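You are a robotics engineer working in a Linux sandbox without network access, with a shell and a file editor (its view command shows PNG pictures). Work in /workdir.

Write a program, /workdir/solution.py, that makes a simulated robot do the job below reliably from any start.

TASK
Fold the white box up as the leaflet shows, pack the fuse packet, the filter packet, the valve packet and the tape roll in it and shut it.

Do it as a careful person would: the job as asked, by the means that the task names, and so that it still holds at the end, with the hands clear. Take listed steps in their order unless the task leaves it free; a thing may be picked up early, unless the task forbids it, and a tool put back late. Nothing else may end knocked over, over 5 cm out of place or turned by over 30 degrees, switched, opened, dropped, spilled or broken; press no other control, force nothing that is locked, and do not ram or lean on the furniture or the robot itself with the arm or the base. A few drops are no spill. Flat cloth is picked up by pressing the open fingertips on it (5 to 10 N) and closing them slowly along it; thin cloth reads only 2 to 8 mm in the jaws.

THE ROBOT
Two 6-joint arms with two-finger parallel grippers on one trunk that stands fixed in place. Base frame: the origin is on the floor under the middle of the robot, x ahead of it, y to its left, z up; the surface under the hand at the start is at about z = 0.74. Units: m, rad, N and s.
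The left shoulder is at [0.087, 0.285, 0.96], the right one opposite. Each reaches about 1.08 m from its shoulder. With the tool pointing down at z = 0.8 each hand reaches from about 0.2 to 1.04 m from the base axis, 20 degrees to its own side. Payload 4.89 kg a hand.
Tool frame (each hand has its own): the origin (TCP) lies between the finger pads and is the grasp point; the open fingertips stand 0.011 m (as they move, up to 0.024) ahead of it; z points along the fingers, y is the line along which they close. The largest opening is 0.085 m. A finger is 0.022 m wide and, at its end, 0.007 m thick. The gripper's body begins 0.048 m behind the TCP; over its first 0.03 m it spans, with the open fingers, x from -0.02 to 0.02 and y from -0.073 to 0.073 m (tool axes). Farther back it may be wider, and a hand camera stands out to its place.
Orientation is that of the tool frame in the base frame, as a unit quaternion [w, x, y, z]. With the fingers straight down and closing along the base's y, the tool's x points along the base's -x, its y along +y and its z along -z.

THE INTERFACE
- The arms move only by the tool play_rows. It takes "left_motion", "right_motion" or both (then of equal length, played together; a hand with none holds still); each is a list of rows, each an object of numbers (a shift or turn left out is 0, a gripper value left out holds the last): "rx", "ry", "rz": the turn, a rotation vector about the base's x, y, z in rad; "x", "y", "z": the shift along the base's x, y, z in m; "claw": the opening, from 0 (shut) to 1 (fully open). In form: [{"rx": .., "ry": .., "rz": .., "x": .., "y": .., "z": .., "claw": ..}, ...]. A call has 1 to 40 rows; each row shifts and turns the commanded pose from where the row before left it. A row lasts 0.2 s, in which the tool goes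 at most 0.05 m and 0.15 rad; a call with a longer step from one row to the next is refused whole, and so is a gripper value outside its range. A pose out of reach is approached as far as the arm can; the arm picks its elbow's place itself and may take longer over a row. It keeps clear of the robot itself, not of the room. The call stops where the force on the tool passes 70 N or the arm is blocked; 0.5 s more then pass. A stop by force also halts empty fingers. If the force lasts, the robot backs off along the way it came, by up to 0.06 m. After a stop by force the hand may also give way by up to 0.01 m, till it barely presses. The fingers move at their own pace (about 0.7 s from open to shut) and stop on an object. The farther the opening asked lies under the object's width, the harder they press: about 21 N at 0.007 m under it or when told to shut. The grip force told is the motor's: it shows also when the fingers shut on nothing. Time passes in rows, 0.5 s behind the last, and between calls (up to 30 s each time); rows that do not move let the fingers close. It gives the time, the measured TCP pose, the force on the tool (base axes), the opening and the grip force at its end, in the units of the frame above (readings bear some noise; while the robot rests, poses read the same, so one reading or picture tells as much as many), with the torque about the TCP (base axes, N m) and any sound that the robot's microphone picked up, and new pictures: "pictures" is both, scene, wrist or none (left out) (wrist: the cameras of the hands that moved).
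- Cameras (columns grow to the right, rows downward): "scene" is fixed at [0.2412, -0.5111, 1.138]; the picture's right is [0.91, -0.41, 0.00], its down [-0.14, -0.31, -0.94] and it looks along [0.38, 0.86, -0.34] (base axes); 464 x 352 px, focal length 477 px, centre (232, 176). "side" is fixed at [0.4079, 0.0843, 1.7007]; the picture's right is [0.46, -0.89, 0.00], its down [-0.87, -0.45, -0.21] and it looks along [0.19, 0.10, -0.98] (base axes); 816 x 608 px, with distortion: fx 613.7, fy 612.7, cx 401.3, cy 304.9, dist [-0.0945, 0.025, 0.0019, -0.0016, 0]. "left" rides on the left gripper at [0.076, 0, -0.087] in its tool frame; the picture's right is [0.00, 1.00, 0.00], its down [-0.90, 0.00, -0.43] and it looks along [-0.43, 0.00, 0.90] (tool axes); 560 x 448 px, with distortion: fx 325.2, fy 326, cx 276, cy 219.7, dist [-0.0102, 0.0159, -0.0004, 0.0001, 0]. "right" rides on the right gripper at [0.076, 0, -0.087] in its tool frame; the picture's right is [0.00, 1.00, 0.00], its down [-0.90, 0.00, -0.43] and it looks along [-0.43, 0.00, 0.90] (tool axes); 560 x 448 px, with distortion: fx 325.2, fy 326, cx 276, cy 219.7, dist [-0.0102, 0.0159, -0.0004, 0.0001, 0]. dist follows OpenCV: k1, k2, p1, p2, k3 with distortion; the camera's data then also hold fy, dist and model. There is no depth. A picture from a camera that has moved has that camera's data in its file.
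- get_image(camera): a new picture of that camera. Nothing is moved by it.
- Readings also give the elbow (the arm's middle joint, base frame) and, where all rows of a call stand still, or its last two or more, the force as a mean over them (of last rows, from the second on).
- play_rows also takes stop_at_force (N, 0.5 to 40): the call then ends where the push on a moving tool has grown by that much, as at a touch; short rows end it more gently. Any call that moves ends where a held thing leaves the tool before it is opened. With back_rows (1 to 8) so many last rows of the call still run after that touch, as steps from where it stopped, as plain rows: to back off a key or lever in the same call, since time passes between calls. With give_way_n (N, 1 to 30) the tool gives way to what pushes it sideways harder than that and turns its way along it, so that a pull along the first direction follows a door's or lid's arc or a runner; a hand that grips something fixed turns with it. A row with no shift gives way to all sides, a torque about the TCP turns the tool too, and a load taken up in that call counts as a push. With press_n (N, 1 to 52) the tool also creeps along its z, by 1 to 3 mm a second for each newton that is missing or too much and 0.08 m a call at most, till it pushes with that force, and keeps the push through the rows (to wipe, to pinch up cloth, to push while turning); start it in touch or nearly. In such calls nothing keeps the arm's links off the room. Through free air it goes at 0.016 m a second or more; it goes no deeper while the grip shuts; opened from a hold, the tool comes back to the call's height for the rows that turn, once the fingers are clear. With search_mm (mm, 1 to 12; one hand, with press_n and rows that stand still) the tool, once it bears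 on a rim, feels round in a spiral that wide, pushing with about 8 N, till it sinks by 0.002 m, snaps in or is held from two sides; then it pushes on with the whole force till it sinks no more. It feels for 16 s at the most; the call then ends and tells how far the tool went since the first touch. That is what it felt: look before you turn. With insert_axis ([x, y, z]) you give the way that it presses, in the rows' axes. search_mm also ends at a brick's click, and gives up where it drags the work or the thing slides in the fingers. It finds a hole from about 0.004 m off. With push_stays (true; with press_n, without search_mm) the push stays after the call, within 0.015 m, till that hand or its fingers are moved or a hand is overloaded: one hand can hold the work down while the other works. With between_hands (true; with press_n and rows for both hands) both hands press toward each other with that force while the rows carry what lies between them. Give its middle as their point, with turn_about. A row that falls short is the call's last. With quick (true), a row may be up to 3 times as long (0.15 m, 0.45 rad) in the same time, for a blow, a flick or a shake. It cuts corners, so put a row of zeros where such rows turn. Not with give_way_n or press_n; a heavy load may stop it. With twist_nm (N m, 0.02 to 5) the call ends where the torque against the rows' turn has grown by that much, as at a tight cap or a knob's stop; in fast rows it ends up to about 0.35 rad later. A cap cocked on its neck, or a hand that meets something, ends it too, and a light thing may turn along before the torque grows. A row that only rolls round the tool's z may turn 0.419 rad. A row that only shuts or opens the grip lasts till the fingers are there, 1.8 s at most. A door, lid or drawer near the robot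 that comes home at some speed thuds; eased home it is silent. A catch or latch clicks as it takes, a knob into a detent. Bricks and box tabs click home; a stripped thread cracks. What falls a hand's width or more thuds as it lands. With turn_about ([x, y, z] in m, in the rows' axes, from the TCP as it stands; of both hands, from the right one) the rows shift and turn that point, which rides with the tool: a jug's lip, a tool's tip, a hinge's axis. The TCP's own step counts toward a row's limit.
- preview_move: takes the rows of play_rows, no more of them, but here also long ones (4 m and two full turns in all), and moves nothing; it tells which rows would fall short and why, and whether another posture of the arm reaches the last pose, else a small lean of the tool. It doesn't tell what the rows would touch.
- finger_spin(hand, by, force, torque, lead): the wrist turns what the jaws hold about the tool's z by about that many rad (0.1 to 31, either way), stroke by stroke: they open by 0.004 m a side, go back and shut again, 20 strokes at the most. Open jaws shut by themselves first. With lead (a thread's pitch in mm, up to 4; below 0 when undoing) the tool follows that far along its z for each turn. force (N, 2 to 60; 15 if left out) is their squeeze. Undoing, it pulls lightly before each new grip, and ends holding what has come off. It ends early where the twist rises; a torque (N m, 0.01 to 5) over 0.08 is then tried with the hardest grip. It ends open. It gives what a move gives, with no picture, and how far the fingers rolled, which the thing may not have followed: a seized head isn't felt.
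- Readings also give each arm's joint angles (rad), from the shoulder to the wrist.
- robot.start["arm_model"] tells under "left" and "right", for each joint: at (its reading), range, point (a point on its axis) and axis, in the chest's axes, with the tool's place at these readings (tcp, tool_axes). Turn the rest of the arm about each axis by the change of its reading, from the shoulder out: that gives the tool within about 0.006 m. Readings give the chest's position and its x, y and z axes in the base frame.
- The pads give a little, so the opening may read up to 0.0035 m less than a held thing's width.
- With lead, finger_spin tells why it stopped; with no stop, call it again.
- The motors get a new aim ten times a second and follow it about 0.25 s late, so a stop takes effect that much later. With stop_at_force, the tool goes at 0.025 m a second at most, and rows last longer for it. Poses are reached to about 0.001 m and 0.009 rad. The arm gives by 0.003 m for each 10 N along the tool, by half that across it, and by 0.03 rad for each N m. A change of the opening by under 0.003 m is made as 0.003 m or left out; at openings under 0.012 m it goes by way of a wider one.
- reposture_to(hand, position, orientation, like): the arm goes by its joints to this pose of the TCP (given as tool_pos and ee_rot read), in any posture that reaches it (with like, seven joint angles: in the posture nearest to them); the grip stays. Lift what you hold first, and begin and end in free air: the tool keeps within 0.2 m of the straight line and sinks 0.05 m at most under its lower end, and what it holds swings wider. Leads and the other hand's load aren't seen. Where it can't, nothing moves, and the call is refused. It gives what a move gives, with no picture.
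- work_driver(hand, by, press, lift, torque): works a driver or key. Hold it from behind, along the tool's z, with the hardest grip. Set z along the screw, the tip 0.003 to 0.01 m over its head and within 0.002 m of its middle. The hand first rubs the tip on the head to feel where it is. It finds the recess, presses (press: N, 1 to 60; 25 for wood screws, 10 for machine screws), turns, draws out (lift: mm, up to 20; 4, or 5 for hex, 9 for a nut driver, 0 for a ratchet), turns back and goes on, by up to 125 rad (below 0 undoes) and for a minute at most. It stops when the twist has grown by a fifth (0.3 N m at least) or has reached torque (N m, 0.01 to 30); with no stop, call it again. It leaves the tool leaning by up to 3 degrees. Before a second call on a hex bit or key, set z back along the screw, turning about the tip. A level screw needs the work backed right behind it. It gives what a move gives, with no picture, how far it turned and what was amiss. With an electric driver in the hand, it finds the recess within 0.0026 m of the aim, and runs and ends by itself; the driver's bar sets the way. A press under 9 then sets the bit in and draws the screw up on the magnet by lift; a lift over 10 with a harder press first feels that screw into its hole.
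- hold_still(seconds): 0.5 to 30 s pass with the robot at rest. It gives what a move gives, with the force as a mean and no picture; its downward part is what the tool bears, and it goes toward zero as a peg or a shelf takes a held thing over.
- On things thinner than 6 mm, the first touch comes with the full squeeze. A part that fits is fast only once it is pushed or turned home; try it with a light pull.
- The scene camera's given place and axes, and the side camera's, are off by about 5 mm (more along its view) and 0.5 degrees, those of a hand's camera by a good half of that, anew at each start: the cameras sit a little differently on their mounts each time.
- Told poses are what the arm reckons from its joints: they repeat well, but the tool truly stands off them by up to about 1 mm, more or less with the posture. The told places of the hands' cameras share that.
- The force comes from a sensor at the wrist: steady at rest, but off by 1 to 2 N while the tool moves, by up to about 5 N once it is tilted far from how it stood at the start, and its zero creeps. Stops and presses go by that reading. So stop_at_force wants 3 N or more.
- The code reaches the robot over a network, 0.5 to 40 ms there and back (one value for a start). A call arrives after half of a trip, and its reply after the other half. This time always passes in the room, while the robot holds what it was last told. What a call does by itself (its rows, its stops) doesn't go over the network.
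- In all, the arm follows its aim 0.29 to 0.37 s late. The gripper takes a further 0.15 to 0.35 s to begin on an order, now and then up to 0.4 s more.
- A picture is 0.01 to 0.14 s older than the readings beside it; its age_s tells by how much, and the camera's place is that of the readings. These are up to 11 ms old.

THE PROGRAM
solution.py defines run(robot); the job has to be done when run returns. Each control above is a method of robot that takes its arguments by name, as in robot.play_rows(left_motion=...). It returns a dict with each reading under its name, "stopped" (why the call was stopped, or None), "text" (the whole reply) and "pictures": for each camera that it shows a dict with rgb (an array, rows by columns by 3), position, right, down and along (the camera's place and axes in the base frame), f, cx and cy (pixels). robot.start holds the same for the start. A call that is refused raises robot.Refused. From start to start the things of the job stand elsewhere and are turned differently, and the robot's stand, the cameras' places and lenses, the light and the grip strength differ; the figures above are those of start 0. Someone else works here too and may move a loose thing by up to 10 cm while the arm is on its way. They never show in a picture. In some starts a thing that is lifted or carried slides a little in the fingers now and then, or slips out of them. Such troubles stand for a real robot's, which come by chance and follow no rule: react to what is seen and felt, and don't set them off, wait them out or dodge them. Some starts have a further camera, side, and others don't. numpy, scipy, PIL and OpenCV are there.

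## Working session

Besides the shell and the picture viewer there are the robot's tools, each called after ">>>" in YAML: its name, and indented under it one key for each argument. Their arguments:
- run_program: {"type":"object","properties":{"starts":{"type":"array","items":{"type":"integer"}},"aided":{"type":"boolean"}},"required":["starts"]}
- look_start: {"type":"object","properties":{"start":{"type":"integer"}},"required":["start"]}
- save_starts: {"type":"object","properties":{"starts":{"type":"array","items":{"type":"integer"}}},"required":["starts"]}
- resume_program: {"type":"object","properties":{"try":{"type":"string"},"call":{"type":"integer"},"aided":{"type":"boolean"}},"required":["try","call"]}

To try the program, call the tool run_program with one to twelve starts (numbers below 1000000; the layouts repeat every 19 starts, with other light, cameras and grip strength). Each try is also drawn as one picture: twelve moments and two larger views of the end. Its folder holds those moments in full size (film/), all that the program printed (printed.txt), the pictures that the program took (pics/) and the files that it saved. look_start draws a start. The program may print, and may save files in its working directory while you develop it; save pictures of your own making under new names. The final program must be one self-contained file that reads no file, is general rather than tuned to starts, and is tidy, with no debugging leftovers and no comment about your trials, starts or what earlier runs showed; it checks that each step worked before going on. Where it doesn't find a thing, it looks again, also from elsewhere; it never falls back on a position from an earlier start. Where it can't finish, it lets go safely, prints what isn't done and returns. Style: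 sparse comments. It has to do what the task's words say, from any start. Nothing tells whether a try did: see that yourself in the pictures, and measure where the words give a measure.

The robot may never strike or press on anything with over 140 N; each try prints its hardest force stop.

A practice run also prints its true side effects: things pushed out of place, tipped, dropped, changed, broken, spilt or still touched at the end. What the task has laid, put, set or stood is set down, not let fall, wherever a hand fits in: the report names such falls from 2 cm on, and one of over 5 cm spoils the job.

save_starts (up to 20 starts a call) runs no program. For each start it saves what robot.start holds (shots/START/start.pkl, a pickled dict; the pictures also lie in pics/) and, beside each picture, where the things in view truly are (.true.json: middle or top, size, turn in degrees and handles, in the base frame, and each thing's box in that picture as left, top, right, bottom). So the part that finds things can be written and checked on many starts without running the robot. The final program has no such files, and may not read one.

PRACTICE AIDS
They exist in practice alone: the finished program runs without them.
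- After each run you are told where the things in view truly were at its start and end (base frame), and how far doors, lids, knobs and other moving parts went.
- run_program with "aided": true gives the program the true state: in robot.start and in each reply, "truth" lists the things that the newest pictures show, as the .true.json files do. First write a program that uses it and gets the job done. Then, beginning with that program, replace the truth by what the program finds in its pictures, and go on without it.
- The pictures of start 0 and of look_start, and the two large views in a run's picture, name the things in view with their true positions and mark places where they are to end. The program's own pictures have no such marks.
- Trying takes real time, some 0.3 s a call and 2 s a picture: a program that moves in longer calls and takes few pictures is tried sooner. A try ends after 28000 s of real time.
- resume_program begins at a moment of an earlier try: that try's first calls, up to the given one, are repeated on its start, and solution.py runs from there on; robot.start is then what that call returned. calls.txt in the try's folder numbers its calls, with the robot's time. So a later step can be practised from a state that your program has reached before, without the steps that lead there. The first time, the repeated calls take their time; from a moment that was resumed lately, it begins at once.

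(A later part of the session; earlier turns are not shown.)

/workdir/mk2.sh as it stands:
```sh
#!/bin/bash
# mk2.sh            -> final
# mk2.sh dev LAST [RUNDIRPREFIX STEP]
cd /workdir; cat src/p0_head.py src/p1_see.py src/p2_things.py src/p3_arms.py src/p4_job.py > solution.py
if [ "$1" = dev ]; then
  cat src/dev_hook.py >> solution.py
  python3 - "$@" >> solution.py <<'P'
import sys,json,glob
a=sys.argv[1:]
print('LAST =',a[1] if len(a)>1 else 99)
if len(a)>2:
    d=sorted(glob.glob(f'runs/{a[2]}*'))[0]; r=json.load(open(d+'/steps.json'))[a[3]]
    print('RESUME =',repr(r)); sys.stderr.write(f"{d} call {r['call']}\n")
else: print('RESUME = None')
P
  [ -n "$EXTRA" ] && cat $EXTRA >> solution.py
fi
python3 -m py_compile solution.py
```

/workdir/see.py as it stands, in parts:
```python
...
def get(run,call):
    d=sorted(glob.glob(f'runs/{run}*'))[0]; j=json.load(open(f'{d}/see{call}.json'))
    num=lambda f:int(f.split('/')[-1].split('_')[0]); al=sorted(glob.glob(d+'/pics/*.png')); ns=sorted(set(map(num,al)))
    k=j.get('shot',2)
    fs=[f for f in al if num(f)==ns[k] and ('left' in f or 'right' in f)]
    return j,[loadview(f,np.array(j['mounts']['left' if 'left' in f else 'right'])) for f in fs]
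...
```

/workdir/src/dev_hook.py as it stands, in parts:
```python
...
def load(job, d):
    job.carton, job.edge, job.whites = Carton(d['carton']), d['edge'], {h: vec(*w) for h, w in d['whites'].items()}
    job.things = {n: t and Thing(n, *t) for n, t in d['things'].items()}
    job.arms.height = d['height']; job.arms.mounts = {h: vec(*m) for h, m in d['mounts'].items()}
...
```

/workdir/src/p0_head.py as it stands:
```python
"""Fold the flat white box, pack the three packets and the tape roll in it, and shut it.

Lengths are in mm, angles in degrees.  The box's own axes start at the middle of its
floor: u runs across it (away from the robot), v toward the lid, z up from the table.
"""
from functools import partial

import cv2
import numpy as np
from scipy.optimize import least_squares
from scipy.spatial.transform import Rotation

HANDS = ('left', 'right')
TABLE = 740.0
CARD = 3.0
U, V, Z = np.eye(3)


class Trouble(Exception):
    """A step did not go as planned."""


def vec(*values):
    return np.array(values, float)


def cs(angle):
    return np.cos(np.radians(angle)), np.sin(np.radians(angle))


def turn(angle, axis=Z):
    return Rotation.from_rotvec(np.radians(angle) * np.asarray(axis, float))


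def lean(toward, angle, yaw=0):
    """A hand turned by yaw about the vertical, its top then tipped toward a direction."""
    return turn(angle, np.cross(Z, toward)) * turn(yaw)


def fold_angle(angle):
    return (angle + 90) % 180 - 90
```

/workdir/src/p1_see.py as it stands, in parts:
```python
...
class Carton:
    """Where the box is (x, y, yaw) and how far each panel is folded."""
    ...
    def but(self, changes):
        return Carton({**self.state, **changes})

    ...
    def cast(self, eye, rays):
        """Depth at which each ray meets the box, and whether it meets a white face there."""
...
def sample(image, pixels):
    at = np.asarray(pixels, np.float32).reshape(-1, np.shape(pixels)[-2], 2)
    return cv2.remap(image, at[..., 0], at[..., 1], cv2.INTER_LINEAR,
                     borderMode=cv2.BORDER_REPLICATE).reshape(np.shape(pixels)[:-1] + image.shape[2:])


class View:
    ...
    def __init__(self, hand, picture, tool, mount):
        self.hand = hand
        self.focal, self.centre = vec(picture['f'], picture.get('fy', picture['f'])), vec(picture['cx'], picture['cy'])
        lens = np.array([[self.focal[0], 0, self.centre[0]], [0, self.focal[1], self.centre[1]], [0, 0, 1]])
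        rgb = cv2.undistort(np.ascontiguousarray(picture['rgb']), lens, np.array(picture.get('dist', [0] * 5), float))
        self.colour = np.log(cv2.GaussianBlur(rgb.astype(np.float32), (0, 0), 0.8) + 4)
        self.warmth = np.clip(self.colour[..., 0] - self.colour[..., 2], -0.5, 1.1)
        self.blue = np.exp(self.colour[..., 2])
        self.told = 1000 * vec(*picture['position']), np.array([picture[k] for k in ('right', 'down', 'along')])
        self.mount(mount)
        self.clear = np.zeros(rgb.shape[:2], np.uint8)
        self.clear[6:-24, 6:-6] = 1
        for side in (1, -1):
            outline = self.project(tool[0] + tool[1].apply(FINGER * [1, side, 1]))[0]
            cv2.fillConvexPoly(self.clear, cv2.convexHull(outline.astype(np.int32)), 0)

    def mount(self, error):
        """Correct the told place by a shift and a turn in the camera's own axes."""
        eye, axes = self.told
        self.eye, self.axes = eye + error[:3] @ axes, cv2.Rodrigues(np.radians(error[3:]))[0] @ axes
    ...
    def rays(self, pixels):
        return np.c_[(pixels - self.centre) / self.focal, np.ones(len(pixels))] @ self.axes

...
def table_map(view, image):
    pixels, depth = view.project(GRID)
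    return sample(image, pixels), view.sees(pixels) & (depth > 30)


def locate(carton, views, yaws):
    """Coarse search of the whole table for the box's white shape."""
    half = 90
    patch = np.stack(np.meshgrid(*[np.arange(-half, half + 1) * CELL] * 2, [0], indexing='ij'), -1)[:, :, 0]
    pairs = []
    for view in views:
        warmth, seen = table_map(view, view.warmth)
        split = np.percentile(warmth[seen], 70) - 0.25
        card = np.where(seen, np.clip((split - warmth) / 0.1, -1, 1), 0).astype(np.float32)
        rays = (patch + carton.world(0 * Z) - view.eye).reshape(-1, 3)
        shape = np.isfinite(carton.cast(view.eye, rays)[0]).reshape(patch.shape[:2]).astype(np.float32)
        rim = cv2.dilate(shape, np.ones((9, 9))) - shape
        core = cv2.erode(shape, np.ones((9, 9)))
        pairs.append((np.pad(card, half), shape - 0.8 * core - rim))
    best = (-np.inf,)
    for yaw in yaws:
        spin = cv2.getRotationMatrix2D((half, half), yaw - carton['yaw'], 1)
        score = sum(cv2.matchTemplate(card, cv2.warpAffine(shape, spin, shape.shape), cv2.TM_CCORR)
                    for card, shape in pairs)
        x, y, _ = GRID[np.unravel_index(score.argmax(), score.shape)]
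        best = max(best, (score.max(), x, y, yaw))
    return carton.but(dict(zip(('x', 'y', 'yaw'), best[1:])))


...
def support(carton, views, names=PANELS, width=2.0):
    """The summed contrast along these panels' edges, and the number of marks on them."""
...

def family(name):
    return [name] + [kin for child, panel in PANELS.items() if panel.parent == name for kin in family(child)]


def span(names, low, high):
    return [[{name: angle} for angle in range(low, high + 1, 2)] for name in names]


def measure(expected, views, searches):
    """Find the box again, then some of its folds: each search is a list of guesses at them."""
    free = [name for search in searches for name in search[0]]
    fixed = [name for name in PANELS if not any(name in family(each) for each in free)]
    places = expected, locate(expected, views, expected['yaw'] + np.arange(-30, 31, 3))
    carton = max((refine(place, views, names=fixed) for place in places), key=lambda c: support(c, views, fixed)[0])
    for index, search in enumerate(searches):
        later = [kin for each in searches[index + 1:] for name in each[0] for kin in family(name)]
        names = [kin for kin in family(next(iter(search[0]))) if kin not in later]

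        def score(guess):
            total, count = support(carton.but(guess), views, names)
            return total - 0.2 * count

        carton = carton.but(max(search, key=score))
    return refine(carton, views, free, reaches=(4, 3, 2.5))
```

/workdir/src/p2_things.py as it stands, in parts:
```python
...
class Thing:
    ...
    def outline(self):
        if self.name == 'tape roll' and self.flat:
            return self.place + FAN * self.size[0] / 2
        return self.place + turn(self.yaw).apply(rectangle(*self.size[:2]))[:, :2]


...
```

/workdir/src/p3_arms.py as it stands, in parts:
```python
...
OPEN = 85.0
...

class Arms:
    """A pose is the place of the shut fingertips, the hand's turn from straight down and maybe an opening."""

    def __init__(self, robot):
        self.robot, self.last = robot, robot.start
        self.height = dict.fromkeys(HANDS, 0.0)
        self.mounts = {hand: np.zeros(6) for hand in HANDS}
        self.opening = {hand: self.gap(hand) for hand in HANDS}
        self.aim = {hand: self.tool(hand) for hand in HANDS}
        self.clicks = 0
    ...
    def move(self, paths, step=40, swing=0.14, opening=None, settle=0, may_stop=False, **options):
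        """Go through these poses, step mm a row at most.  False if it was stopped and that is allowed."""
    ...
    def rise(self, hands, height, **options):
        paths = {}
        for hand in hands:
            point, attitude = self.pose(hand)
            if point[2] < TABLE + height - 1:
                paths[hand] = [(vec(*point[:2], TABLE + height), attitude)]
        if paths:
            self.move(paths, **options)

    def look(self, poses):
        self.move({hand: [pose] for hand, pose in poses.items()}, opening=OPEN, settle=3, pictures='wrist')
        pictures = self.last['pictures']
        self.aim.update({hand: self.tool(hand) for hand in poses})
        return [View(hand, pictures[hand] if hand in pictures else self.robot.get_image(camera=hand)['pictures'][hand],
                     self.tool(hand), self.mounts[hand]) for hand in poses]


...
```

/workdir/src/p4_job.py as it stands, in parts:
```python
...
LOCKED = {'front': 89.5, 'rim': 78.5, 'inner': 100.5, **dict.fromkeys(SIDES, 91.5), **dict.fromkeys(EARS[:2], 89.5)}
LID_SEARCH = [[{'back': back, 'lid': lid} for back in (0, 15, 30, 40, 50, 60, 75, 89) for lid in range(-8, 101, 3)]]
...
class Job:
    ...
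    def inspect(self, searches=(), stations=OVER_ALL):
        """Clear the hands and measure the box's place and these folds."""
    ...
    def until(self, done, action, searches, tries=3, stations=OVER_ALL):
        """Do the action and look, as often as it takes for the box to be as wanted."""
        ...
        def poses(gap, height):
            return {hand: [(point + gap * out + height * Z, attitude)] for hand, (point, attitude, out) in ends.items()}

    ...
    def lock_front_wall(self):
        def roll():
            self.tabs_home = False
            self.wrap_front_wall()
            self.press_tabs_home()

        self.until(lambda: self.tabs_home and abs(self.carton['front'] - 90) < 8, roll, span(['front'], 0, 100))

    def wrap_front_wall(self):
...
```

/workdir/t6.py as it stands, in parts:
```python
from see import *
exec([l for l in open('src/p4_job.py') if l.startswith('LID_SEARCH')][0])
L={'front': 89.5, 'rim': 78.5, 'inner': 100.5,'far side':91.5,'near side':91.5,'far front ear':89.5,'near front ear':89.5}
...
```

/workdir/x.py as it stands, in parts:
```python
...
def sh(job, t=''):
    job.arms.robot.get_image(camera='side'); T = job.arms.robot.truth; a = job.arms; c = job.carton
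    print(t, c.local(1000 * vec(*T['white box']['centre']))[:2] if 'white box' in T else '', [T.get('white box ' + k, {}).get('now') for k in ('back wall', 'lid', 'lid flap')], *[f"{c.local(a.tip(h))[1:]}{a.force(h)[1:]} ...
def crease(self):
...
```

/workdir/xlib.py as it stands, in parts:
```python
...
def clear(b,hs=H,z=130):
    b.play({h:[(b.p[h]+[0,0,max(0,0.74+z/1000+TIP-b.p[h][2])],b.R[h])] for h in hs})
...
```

View /workdir/runs/052_start2/film.png

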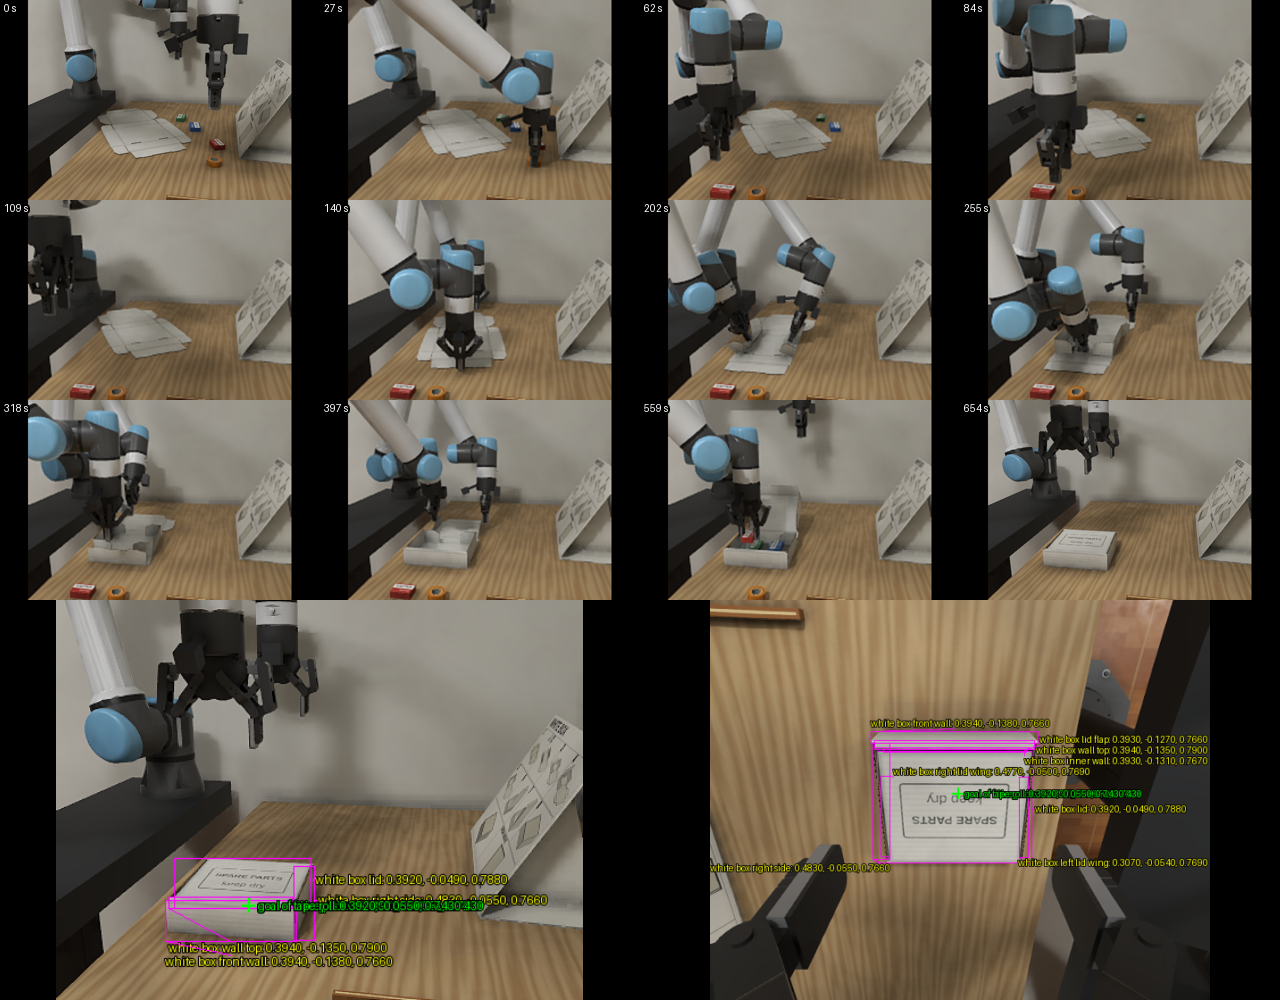

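```bash
cd /workdir && cat see.py vt.py && python3 see.py 052_start3 154,192 0.9
```

```text
# see.py RUN CALL [scale] : draw the measured model on the views of that call
from vt import *
def get(run,call):
    d=sorted(glob.glob(f'runs/{run}*'))[0]; j=json.load(open(f'{d}/see{call}.json'))
    num=lambda f:int(f.split('/')[-1].split('_')[0]); al=sorted(glob.glob(d+'/pics/*.png')); ns=sorted(set(map(num,al)))
    k=j.get('shot',2)
    fs=[f for f in al if num(f)==ns[k] and ('left' in f or 'right' in f)]
    return j,[loadview(f,np.array(j['mounts']['left' if 'left' in f else 'right'])) for f in fs]
if __name__=='__main__':
    ims=[]
    for call in sys.argv[2].split(','):
        j,vs=get(sys.argv[1],call); ims+=[draw(Carton(j['got']),v,float(sys.argv[3]) if len(sys.argv)>3 else 1.4) for v in vs]
    sheet(ims,2)
import glob,json,time,sys
exec(open('src/p0_head.py').read()+open('src/p1_see.py').read()+open('src/p2_things.py').read())
np.set_printoptions(precision=2,suppress=True,linewidth=200)
DOWN=Rotation.from_matrix(np.diag([-1.,1,-1]))
def loadview(path,mount=None):
    c=json.load(open(path.replace('.png','.json'))); c['rgb']=cv2.imread(path)[:,:,::-1].copy()
    A=np.array([c[k] for k in('right','down','along')]); T=np.array([[0,1,0],[-.902,0,-.431],[-.431,0,.902]])
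    R=Rotation.from_matrix(A.T@T); p=1000*np.array(c['position'])-R.apply([76,0,-87])
    v=View('left' if 'left' in path else 'right',c,(p,R),np.zeros(6) if mount is None else mount); v.bgr=cv2.imread(path); v.path=path
    return v
def draw(c,v,sc=1):
    im=(255*(np.clip(np.exp(v.colour[...,::-1])-4,0,255)/255)**.7).astype(np.uint8); im[v.clear==0]//=2
    im=cv2.resize(im,None,fx=sc,fy=sc,interpolation=cv2.INTER_CUBIC)
    o,f,p,n=c.edges(v)
    if len(p):
        k=v.contrast(p,n,2)
        for q,g in zip(p,k): cv2.circle(im,tuple(np.round((q+.5)*sc-.5).astype(int)),1,(0,255,0) if g>.4 else (0,0,255),-1)
    return im
def sheet(ims,cols,name='v/m.jpg'):
    ims=list(ims)
    while len(ims)%cols: ims.append(ims[0]*0)
    cv2.imwrite(name,np.vstack([np.hstack(ims[i:i+cols]) for i in range(0,len(ims),cols)]),[1,92])
```

View /workdir/v/m.jpg

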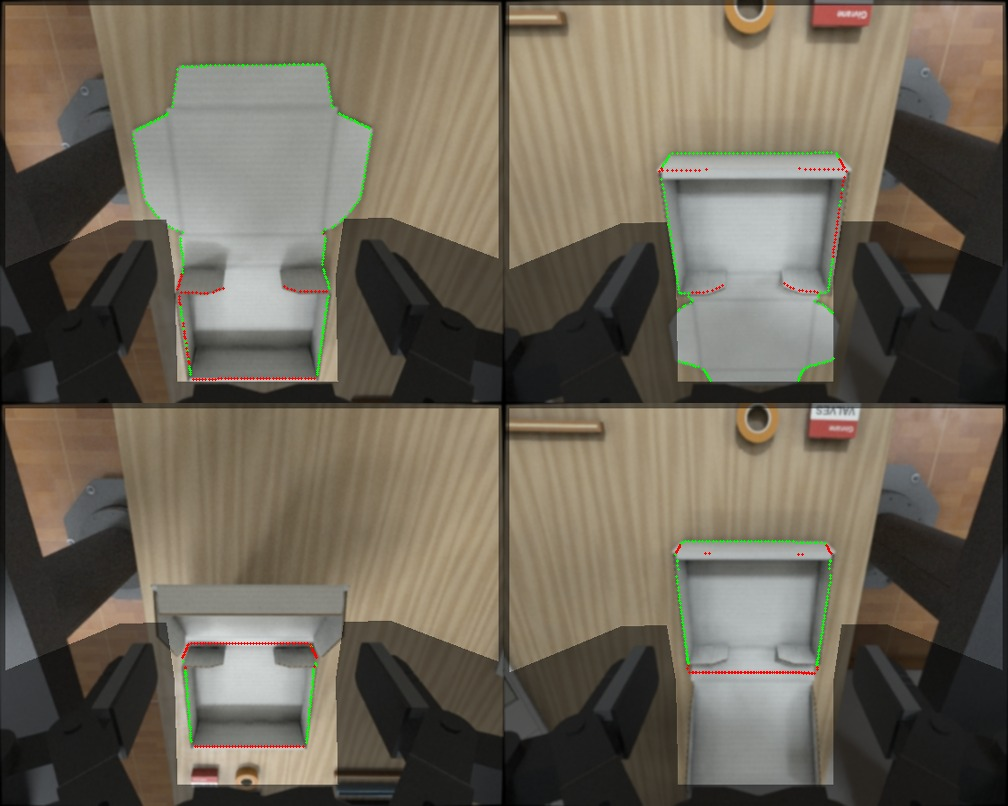

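```bash
cd /workdir && tail -22 runs/052_start4/moves.txt | cut -c1-220; tail -3 runs/052_start4/calls.txt | cut -c1-400; grep -n "Interrupted" -B3 runs/052_start3/printed.txt | head; sed -n 193,203p runs/052_start3/moves.txt | cut -c1-200
```

```text
31 66.7 take fetch L[ 28.4 220.1  68.6] F[-0.4 -0.9  0.5] o61.9 R[ 142.8 -630.9  360. ] F[ 0.  -0.6 -0.3] o44.4
32 68.0 take fetch L[ 28.3 219.9  25.9] F[-0.2 -0.7  0.5] o61.9 R[ 142.7 -630.9  360. ] F[-0.1 -0.7  0. ] o44.4
33 69.6 take fetch L[ 28.8 219.8   3.7] F[-0.1  0.5  1.1] o61.9 R[ 142.8 -630.9  359.9] F[-0.2 -0.5 -0.3] o44.4
34 71.6 grip take L[ 28.9 219.7   3.8] F[-0.1  0.3  1.1] o43.2 R[ 142.8 -630.9  359.9] F[-0.1 -0.6 -0.3] o44.4
35 72.6 rise set_down L[ 28.5 219.6  31.8] F[ 0.3 -0.6 -0.7] o43.2 R[ 142.9 -630.8  359.9] F[ 0.2 -0.5 -0.3] o44.4
36 77.5 set_down park L[  37.1 -286.8   32.5] F[-0.2  0.1  0.5] o43.2 R[ 142.7 -630.9  360. ] F[ 0.6  0.7 -0.4] o44.4
37 78.3 set_down park L[  37.  -286.8   25.7] F[0.4 0.  0.4] o43.2 R[ 142.8 -630.8  360. ] F[ 0.8  0.3 -0.3] o44.4
38 79.9 set_down park L[  36.8 -286.7    4.7] F[ 0.3 -0.3  0.5] o43.2 R[ 142.8 -630.9  359.9] F[ 0.8  0.1 -0.3] o44.4
39 81.1 grip set_down L[  36.8 -286.8    4.7] F[0.4 0.  0.6] o53.2 R[ 142.8 -630.9  360. ] F[ 0.8  0.2 -0.4] o44.4
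40 82.6 rise set_down L[  36.8 -286.8   99.9] F[ 0.3 -0.1 -0.2] o53.2 R[ 142.9 -630.8  359.9] F[ 1.   0.3 -0.7] o44.4
41 87.0 look sight L[-185.4  277.6  100.3] F[ 0.1 -0.7  0.9] o85.2 R[ 142.9 -630.6  359.9] F[-0.1  0.1 -0.1] o44.4
42 88.5 take fetch L[-185.4  279.1   68.6] F[0.2 0.1 0.7] o58.0 R[ 142.8 -630.8  359.9] F[ 0.6  0.2 -0.3] o44.4
43 89.7 take fetch L[-185.1  278.6   25.7] F[ 0.6 -0.4  0.5] o58.0 R[ 142.8 -630.9  359.9] F[ 0.4  0.  -0.2] o44.4
44 91.3 take fetch L[-185.2  278.5    3.6] F[0.2 0.  0.8] o58.0 R[ 142.8 -630.9  359.9] F[ 0.4  0.2 -0.4] o44.4
45 93.1 grip take L[-185.3  278.6    3.9] F[0.3 0.2 1. ] o37.9 R[ 142.8 -630.9  359.9] F[0.3 0.1 0. ] o44.4
46 94.2 rise set_down L[-185.4  278.5   32. ] F[ 0.  -0.1 -0.2] o37.9 R[ 142.8 -630.8  359.9] F[ 0.3  0.1 -0.4] o44.4
47 99.4 set_down park L[  75.6 -351.3   32. ] F[-0.3 -0.1  0.5] o37.9 R[ 142.8 -630.9  359.9] F[ 0.2  0.3 -0.7] o44.4
48 100.2 set_down park L[  75.5 -351.4   26.3] F[0.1 0.7 1.2] o37.9 R[ 142.8 -630.8  359.9] F[ 0.7  0.6 -0.5] o44.4
49 101.8 set_down park L[  75.4 -351.4    4.4] F[-0.5 -0.6  0.9] o37.9 R[ 142.8 -630.9  360. ] F[ 0.6  0.4 -0.3] o44.4
50 102.9 grip set_down L[  75.4 -351.4    4.4] F[ 0.  -0.5  1.2] o48.0 R[ 142.8 -630.9  359.9] F[ 0.7  0.3 -0.4] o44.4
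51 104.3 rise set_down L[  74.7 -351.2  100.5] F[ 0.1 -0.1  0.2] o48.0 R[ 142.8 -630.9  359.9] F[ 0.6  0.3 -0.5] o44.4
52 105.5 rise square_blank L[  73.5 -351.   165.4] F[-0.5 -0.2  0.7] o48.0 R[ 142.8 -630.8  360. ] F[ 0.2  0.  -0.5] o44.4 left hand out of reach, approached as far as the arm can: row 3 (row 3: joint 3 at its end (1 is 
50 102.9 s play_rows
51 104.3 s play_rows
52 105.5 s play_rows
21-#8 raise_back_wall [175] t=428
22-  see[192] (441.6,-51.2,-0.1) true(441,-53,1) fro=96/90 bac=81 lid=94/0 sup 0.45x389
23-#9 pack [192] t=475
24:Interrupted: the grip missed the fuse packet
193 482.6 reach_for fetch L[  7.6 381.7 329. ] F[0.  0.1 0.2] o85.3 R[  2.1 -99.9 260. ] F[ 0.   0.  -0.5] o85.3
194 486.3 look sight L[  7.7 381.5 328.9] F[-0.3 -0.3  0.7] o85.3 R[ -81.3 -293.   100.7] F[ 0.2  0.4 -0.2] o85.3
195 487.8 take fetch L[  7.7 381.4 328.9] F[ 0.6 -0.3  0.5] o85.3 R[ -81.9 -293.    68.1] F[-0.1 -0.2 -0.4] o53.2
196 489.1 take fetch L[  7.7 381.5 328.9] F[0.2 0.  0.3] o85.3 R[ -80.8 -292.6   25.1] F[ 0.4  0.2 -0.4] o53.2
197 490.7 take fetch L[  7.8 381.4 328.9] F[0.1 0.1 0.1] o85.3 R[ -81.5 -292.6    3.3] F[-0.3 -0.2 -0.2] o53.2
198 492.6 grip take L[  7.7 381.4 328.9] F[0.2 0.  0.2] o85.3 R[ -81.4 -292.6    3.2] F[-0.3  0.   0.1] o0.0
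199 495.0 rise let_go L[  7.7 381.4 328.9] F[0.8 0.3 0.5] o85.3 R[ -81.4 -292.6   99.9] F[ 0.4 -0.2 -0.1] o0.0
200 497.2 look sight L[  7.7 381.4 328.9] F[0.6 0.4 0.4] o85.3 R[ -81.4 -292.6  100. ] F[ 0.1 -0.1 -0.3] o85.3
201 498.9 look sight L[  7.7 381.4 328.9] F[0.7 0.4 0.3] o85.3 R[ -91.6 -369.9   99.8] F[ 0.3  0.3 -0.2] o85.3
202 500.5 take fetch L[  7.7 381.4 328.9] F[0.3 0.  0.1] o85.3 R[ -90.2 -369.2   68.8] F[-0.2 -0.1  0.2] o53.2
203 501.7 take fetch L[  7.7 381.5 328.9] F[ 0.1 -0.2  0.1] o85.3 R[ -90.2 -369.5   25.6] F[0.1 0.2 0.4] o53.2
```

View /workdir/runs/052_start4/film.png

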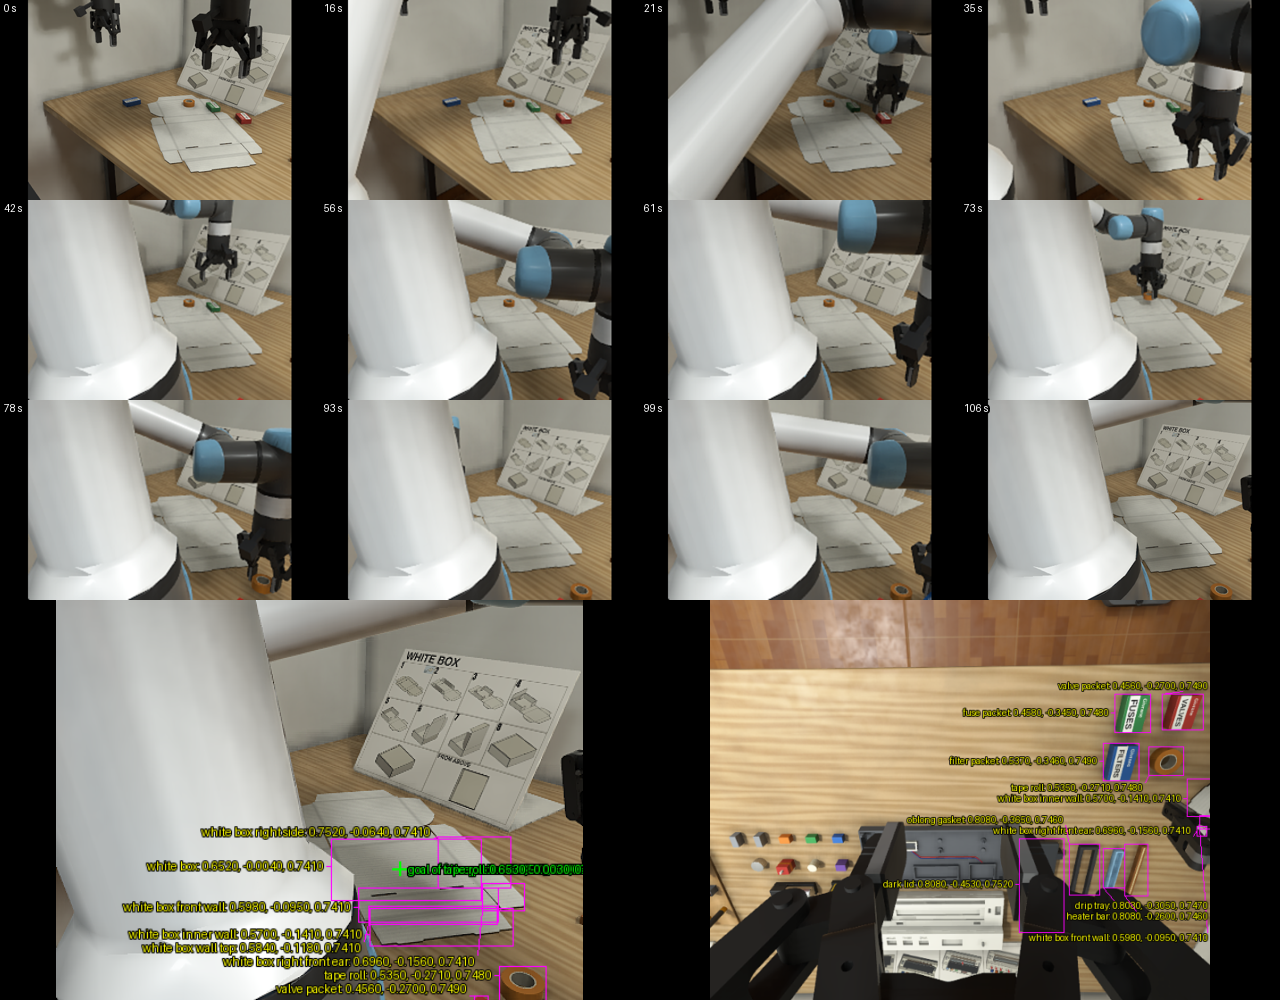

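```bash
cd /workdir && python3 - <<'E'
import pickle,glob,numpy as np
for f in sorted(glob.glob('shots/*/start.pkl'))[:3]:
    s=pickle.load(open(f,'rb')); m=s['arm_model']
    print(f,s['chest position'] if 'chest position' in s else [k for k in s if 'chest' in k])
    if f.endswith('0/start.pkl'):
        for h in m:
            print(h, {k:v for k,v in m[h].items() if k!='joints'})
            for j in m[h].get('joints',[]): print('  ',j)
E
ls shots | tr '\n' ' '
```

```text
shots/0/start.pkl [0.0001, -0.0001, 0.9598]
left {'at': [-0.1974, -0.1124, 0.0, 1.88164, 1.76907, 1.57115, -0.19583], 'range': [[-2.96706, 2.96706], [-1.65806, 1.95477], [0.0, 0.0], [0.03491, 2.86234], [-1.15192, 4.76475], [-2.96706, 2.96706], [-3.05433, 3.05433]], 'point': [[0.06, 0.42, 0.0], [0.0871, 0.2847, 0.0], [0.0871, 0.2847, 0.0], [0.0146, 0.4038, 0.4223], [0.3915, 0.4792, 0.345], [0.4164, 0.3546, 0.345], [0.5144, 0.3743, 0.245]], 'axis': [[0.0, 0.0, -1.0], [-0.1962, 0.9806, 0.0], [0.0, 0.0, 0.0], [-0.1962, 0.9806, 0.0], [0.1962, -0.9806, 0.0], [0.9806, 0.1962, -0.0003], [0.0003, -0.0003, 1.0]], 'slides': [False, False, False, False, False, False, False], 'tcp': [0.5144, 0.3743, 0.1029], 'tool_axes': [[-1.0, -0.0016, 0.0003], [-0.0016, 1.0, 0.0003], [-0.0003, 0.0003, -1.0]]}
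right {'at': [0.38135, 0.24766, 0.0, 1.53484, 1.78285, 1.57097, 0.38118], 'range': [[-2.96706, 2.96706], [-1.65806, 1.95477], [0.0, 0.0], [0.03491, 2.86234], [-1.15192, 4.76475], [-2.96706, 2.96706], [-3.05433, 3.05433]], 'point': [[0.06, -0.42, 0.0], [0.0086, -0.2919, 0.0], [0.0086, -0.2919, 0.0], [0.1541, -0.3747, 0.412], [0.5098, -0.2321, 0.3296], [0.4625, -0.1142, 0.3296], [0.5554, -0.077, 0.2297]], 'axis': [[0.0, 0.0, 1.0], [-0.3723, 0.9281, 0.0], [0.0, 0.0, 0.0], [-0.3723, 0.9281, 0.0], [0.3723, -0.9281, 0.0], [-0.9281, -0.3723, -0.0003], [0.0003, 0.0, -1.0]], 'slides': [False, False, False, False, False, False, False], 'tcp': [0.5554, -0.077, 0.0876], 'tool_axes': [[-1.0, -0.0003, -0.0003], [-0.0003, 1.0, 0.0], [0.0003, 0.0, -1.0]]}
shots/1/start.pkl [0.0, -0.0, 0.9599]
shots/10/start.pkl [0.0001, -0.0001, 0.9599]
left {'at': [-0.17226, -0.11013, 0.0, 1.84865, 1.73957, 1.57062, -0.17157], 'range': [[-2.96706, 2.96706], [-1.65806, 1.95477], [0.0, 0.0], [0.03491, 2.86234], [-1.15192, 4.76475], [-2.96706, 2.96706], [-3.05433, 3.05433]], 'point': [[0.06, 0.42, 0.0], [0.0837, 0.284, 0.0], [0.0837, 0.284, 0.0], [0.0152, 0.4051, 0.4224], [0.396, 0.4713, 0.357], [0.4177, 0.3462, 0.357], [0.5164, 0.3634, 0.2571]], 'axis': [[0.0, 0.0, -1.0], [-0.1714, 0.9852, 0.0], [0.0, 0.0, 0.0], [-0.1714, 0.9852, 0.0], [0.1714, -0.9852, 0.0], [0.9852, 0.1714, 0.0011], [-0.0011, 0.0001, 1.0]], 'slides': [False, False, False, False, False, False, False], 'tcp': [0.5165, 0.3634, 0.115], 'tool_axes': [[-1.0, -0.0007, -0.0011], [-0.0007, 1.0, -0.0001], [0.0011, -0.0001, -1.0]]}
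right {'at': [0.38642, 0.24382, 0.0, 1.48597, 1.7298, 1.57115, 0.38642], 'range': [[-2.96706, 2.96706], [-1.65806, 1.95477], [0.0, 0.0], [0.03491, 2.86234], [-1.15192, 4.76475], [-2.96706, 2.96706], [-3.05433, 3.05433]], 'point': [[0.06, -0.42, 0.0], [0.008, -0.2922, 0.0], [0.008, -0.2922, 0.0], [0.1524, -0.3749, 0.4124], [0.5109, -0.229, 0.3504], [0.4631, -0.1114, 0.3504], [0.5557, -0.0737, 0.2504]], 'axis': [[0.0, 0.0, 1.0], [-0.3768, 0.9263, 0.0], [0.0, 0.0, 0.0], [-0.3768, 0.9263, 0.0], [0.3768, -0.9263, 0.0], [-0.9263, -0.3768, 0.0], [0.0001, -0.0003, -1.0]], 'slides': [False, False, False, False, False, False, False], 'tcp': [0.5557, -0.0738, 0.1083], 'tool_axes': [[-1.0, 0.0001, -0.0001], [0.0001, 1.0, -0.0003], [0.0001, -0.0003, -1.0]]}
0 1 10 11 12 13 14 15 16 17 18 2 3 4 5 6 7 8 9 
```

```bash
cd /workdir && cat > tl.py <<'E'
# offline test of the lid search
from see import *
from multiprocessing import Pool
exec(open('src/p3_arms.py').read()+open('src/p4_job.py').read())
def one(f):
    run=f.split('/')[1]; call=f.split('see')[-1][:-5]
    j,vs=get(run,call); T=j['truth']; t0=time.process_time()
    e=Carton(j['expected']).but(LOCKED)
    c=measure(e,vs,LID_SEARCH+(span(['flap'],40,100) if 'flap' in j['ranges'] else []))
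    tot,cnt=support(c,vs); b=T.get('white box',{}).get('centre',[0,0])
    return f"{run} {call} ({c['x']-1000*b[0]:.1f},{c['y']-1000*b[1]:.1f}) back {c['back']:.0f}/{T.get('white box back wall',{}).get('now')} lid {c['lid']:.0f}/{T.get('white box lid',{}).get('now')} flap {c['flap']:.0f}/{T.get('white box lid flap',{}).get('now')} sup {tot/cnt:.2f} {time.process_time()-t0:.0f}s"
fs=[f for p in sys.argv[1:] for f in sorted(glob.glob(f'runs/{p}*/see*.json')) if 'back' in json.load(open(f)).get('ranges',[])]
cv2.setNumThreads(1)
with Pool(4) as P: print('\n'.join(P.map(one,fs)))
E
nproc; export OMP_NUM_THREADS=1 OPENBLAS_NUM_THREADS=1; python3 tl.py 047 052
```

```text
2
047_start0 193 (-0.2,1.0) back 43/None lid 1/2.7 flap 49/48.6 sup 0.75 5s
047_start0 249 (0.1,1.3) back 43/None lid 1/2.7 flap 49/48.6 sup 0.75 5s
047_start0 275 (-1.0,1.6) back 50/None lid 52/51.2 flap 49/18.5 sup 0.64 5s
047_start0 276 (1.1,1.4) back 50/None lid 46/51.2 flap 49/18.5 sup 0.75 4s
047_start0 283 (-0.6,1.4) back 53/None lid 54/53.4 flap 49/18.5 sup 0.65 5s
047_start0 290 (-0.5,1.0) back 53/None lid 54/53.4 flap 49/18.5 sup 0.64 5s
052_start2 200 (1.0,0.6) back 44/None lid -2/0.2 flap 63/61.3 sup 0.70 5s
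052_start2 247 (1.0,0.6) back 44/None lid -3/0.2 flap 63/61.3 sup 0.70 5s
052_start2 271 (-1.0,0.3) back 89/None lid 94/93.8 flap 71/86.0 sup 0.89 5s
052_start3 192 (0.4,0.0) back 85/None lid 90/0.1 flap 62/60.2 sup 0.57 5s
052_start3 246 (0.5,0.1) back 83/None lid 92/0.1 flap 62/60.2 sup 0.57 5s
052_start3 261 (-1.5,1.1) back 31/None lid -1/-1.3 flap 54/56.2 sup 0.79 5s
052_start3 285 (-0.8,1.1) back 89/None lid 85/93.9 flap 71/85.8 sup 0.78 5s
```

```bash
cd /workdir && python3 - <<'E'
p='src/p1_see.py'; s=open(p).read()
def rep(a,b):
    global s
    assert s.count(a)==1,a
    s=s.replace(a,b)
rep("""            cv2.fillConvexPoly(self.clear, cv2.convexHull(outline.astype(np.int32)), 0)
""","""            cv2.fillConvexPoly(self.clear, cv2.convexHull(outline.astype(np.int32)), 0)
        self.grid = np.argwhere(self.clear[::8, ::8])[:, ::-1] * 8.0
        wood = np.percentile(self.warmth[self.clear > 0], 70)
        self.card = np.clip((wood - 0.25 - self.warmth) / 0.1, -1, 1).astype(np.float32)
""")
rep("""        warmth, seen = table_map(view, view.warmth)
        split = np.percentile(warmth[seen], 70) - 0.25
        card = np.where(seen, np.clip((split - warmth) / 0.1, -1, 1), 0).astype(np.float32)
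""","""        warmth, seen = table_map(view, view.warmth)
        split = np.percentile(warmth[seen], 70) - 0.25
        card = np.where(seen, np.clip((split - warmth) / 0.1, -1, 1), 0).astype(np.float32)
""")
rep("""def family(name):""","""def cover(carton, views):
    \"\"\"How much card the box's shape covers in these views, less what else it covers.\"\"\"
    return sum(sample(view.card, view.grid) @ np.isfinite(carton.cast(view.eye, view.rays(view.grid))[0])
               for view in views)


def family(name):""")
rep("""            return total - 0.2 * count
""","""            return total - 0.2 * count + cover(carton.but(guess), views)
""")
open(p,'w').write(s)
E
export OMP_NUM_THREADS=1 OPENBLAS_NUM_THREADS=1; sed -i 's/Pool(4)/Pool(2)/' tl.py; python3 tl.py 047 052
```

```text
047_start0 193 (-0.2,1.0) back 43/None lid 1/2.7 flap 49/48.6 sup 0.75 8s
047_start0 249 (0.1,1.3) back 43/None lid 1/2.7 flap 49/48.6 sup 0.75 9s
047_start0 275 (-1.0,1.6) back 50/None lid 52/51.2 flap 49/18.5 sup 0.64 8s
047_start0 276 (1.1,1.4) back 50/None lid 46/51.2 flap 49/18.5 sup 0.75 8s
047_start0 283 (-0.6,1.4) back 53/None lid 54/53.4 flap 49/18.5 sup 0.65 8s
047_start0 290 (-0.5,1.0) back 53/None lid 54/53.4 flap 49/18.5 sup 0.64 8s
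052_start2 200 (1.0,0.6) back 44/None lid -2/0.2 flap 63/61.3 sup 0.70 9s
052_start2 247 (1.0,0.6) back 44/None lid -3/0.2 flap 63/61.3 sup 0.70 9s
052_start2 271 (-1.0,0.3) back 89/None lid 94/93.8 flap 71/86.0 sup 0.89 9s
052_start3 192 (1.5,1.9) back 46/None lid -5/0.1 flap 62/60.2 sup 0.71 8s
052_start3 246 (1.6,1.8) back 47/None lid -6/0.1 flap 62/60.2 sup 0.72 9s
052_start3 261 (-1.5,1.1) back 31/None lid -1/-1.3 flap 54/56.2 sup 0.79 8s
052_start3 285 (1.0,1.0) back 89/None lid 92/93.9 flap 70/85.8 sup 0.91 8s
```

```bash
cd /workdir && python3 - <<'E'
def edit(p,*pairs):
    s=open(p).read()
    for a,b in pairs:
        assert s.count(a)==1,a
        s=s.replace(a,b)
    open(p,'w').write(s)
edit('src/p1_see.py',("""        warmth, seen = table_map(view, view.warmth)
        split = np.percentile(warmth[seen], 70) - 0.25
        card = np.where(seen, np.clip((split - warmth) / 0.1, -1, 1), 0).astype(np.float32)
""","""        card = np.multiply(*table_map(view, view.card))
"""))
edit('src/p3_arms.py',("""class Arms:
""","""def within_reach(hand, point):
    \"\"\"The point, drawn toward the shoulder if an upright hand cannot get there.\"\"\"
    shoulder = vec(60, 420 if hand == 'left' else -420, point[2])
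    reach = np.hypot(np.sqrt(817 ** 2 - (point[2] - TABLE + 46) ** 2) + 100, 133) - 8
    return shoulder + (point - shoulder) * min(1, reach / np.linalg.norm(point - shoulder))


class Arms:
"""),("paths[hand] = [(vec(*point[:2], TABLE + height), attitude)]","paths[hand] = [(within_reach(hand, vec(*point[:2], TABLE + height)), attitude)]"),
("""        self.move({hand: [pose] for hand, pose in poses.items()}, opening=OPEN, settle=3, pictures='wrist')
""","""        self.move({hand: [(within_reach(hand, point), attitude)] for hand, (point, attitude) in poses.items()},
                  opening=OPEN, settle=3, pictures='wrist')
"""))
edit('src/p4_job.py',("""        self.until(lambda: self.tabs_home and abs(self.carton['front'] - 90) < 8, roll, span(['front'], 0, 100))
""","""        self.until(lambda: self.tabs_home and self.carton['front'] > 75, roll, span(['front'], 0, 100))
        self.carton = self.carton.but(LOCKED)
        self.inspect()
"""))
E
cat > ed.py <<'E'
def edit(p,*pairs):
    p='/workdir/src/'+p; s=open(p).read()
    for a,b in pairs:
        assert s.count(a)==1,(s.count(a),a)
        s=s.replace(a,b)
    open(p,'w').write(s)
E
./mk2.sh dev 99
```

```text
(no output)
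```

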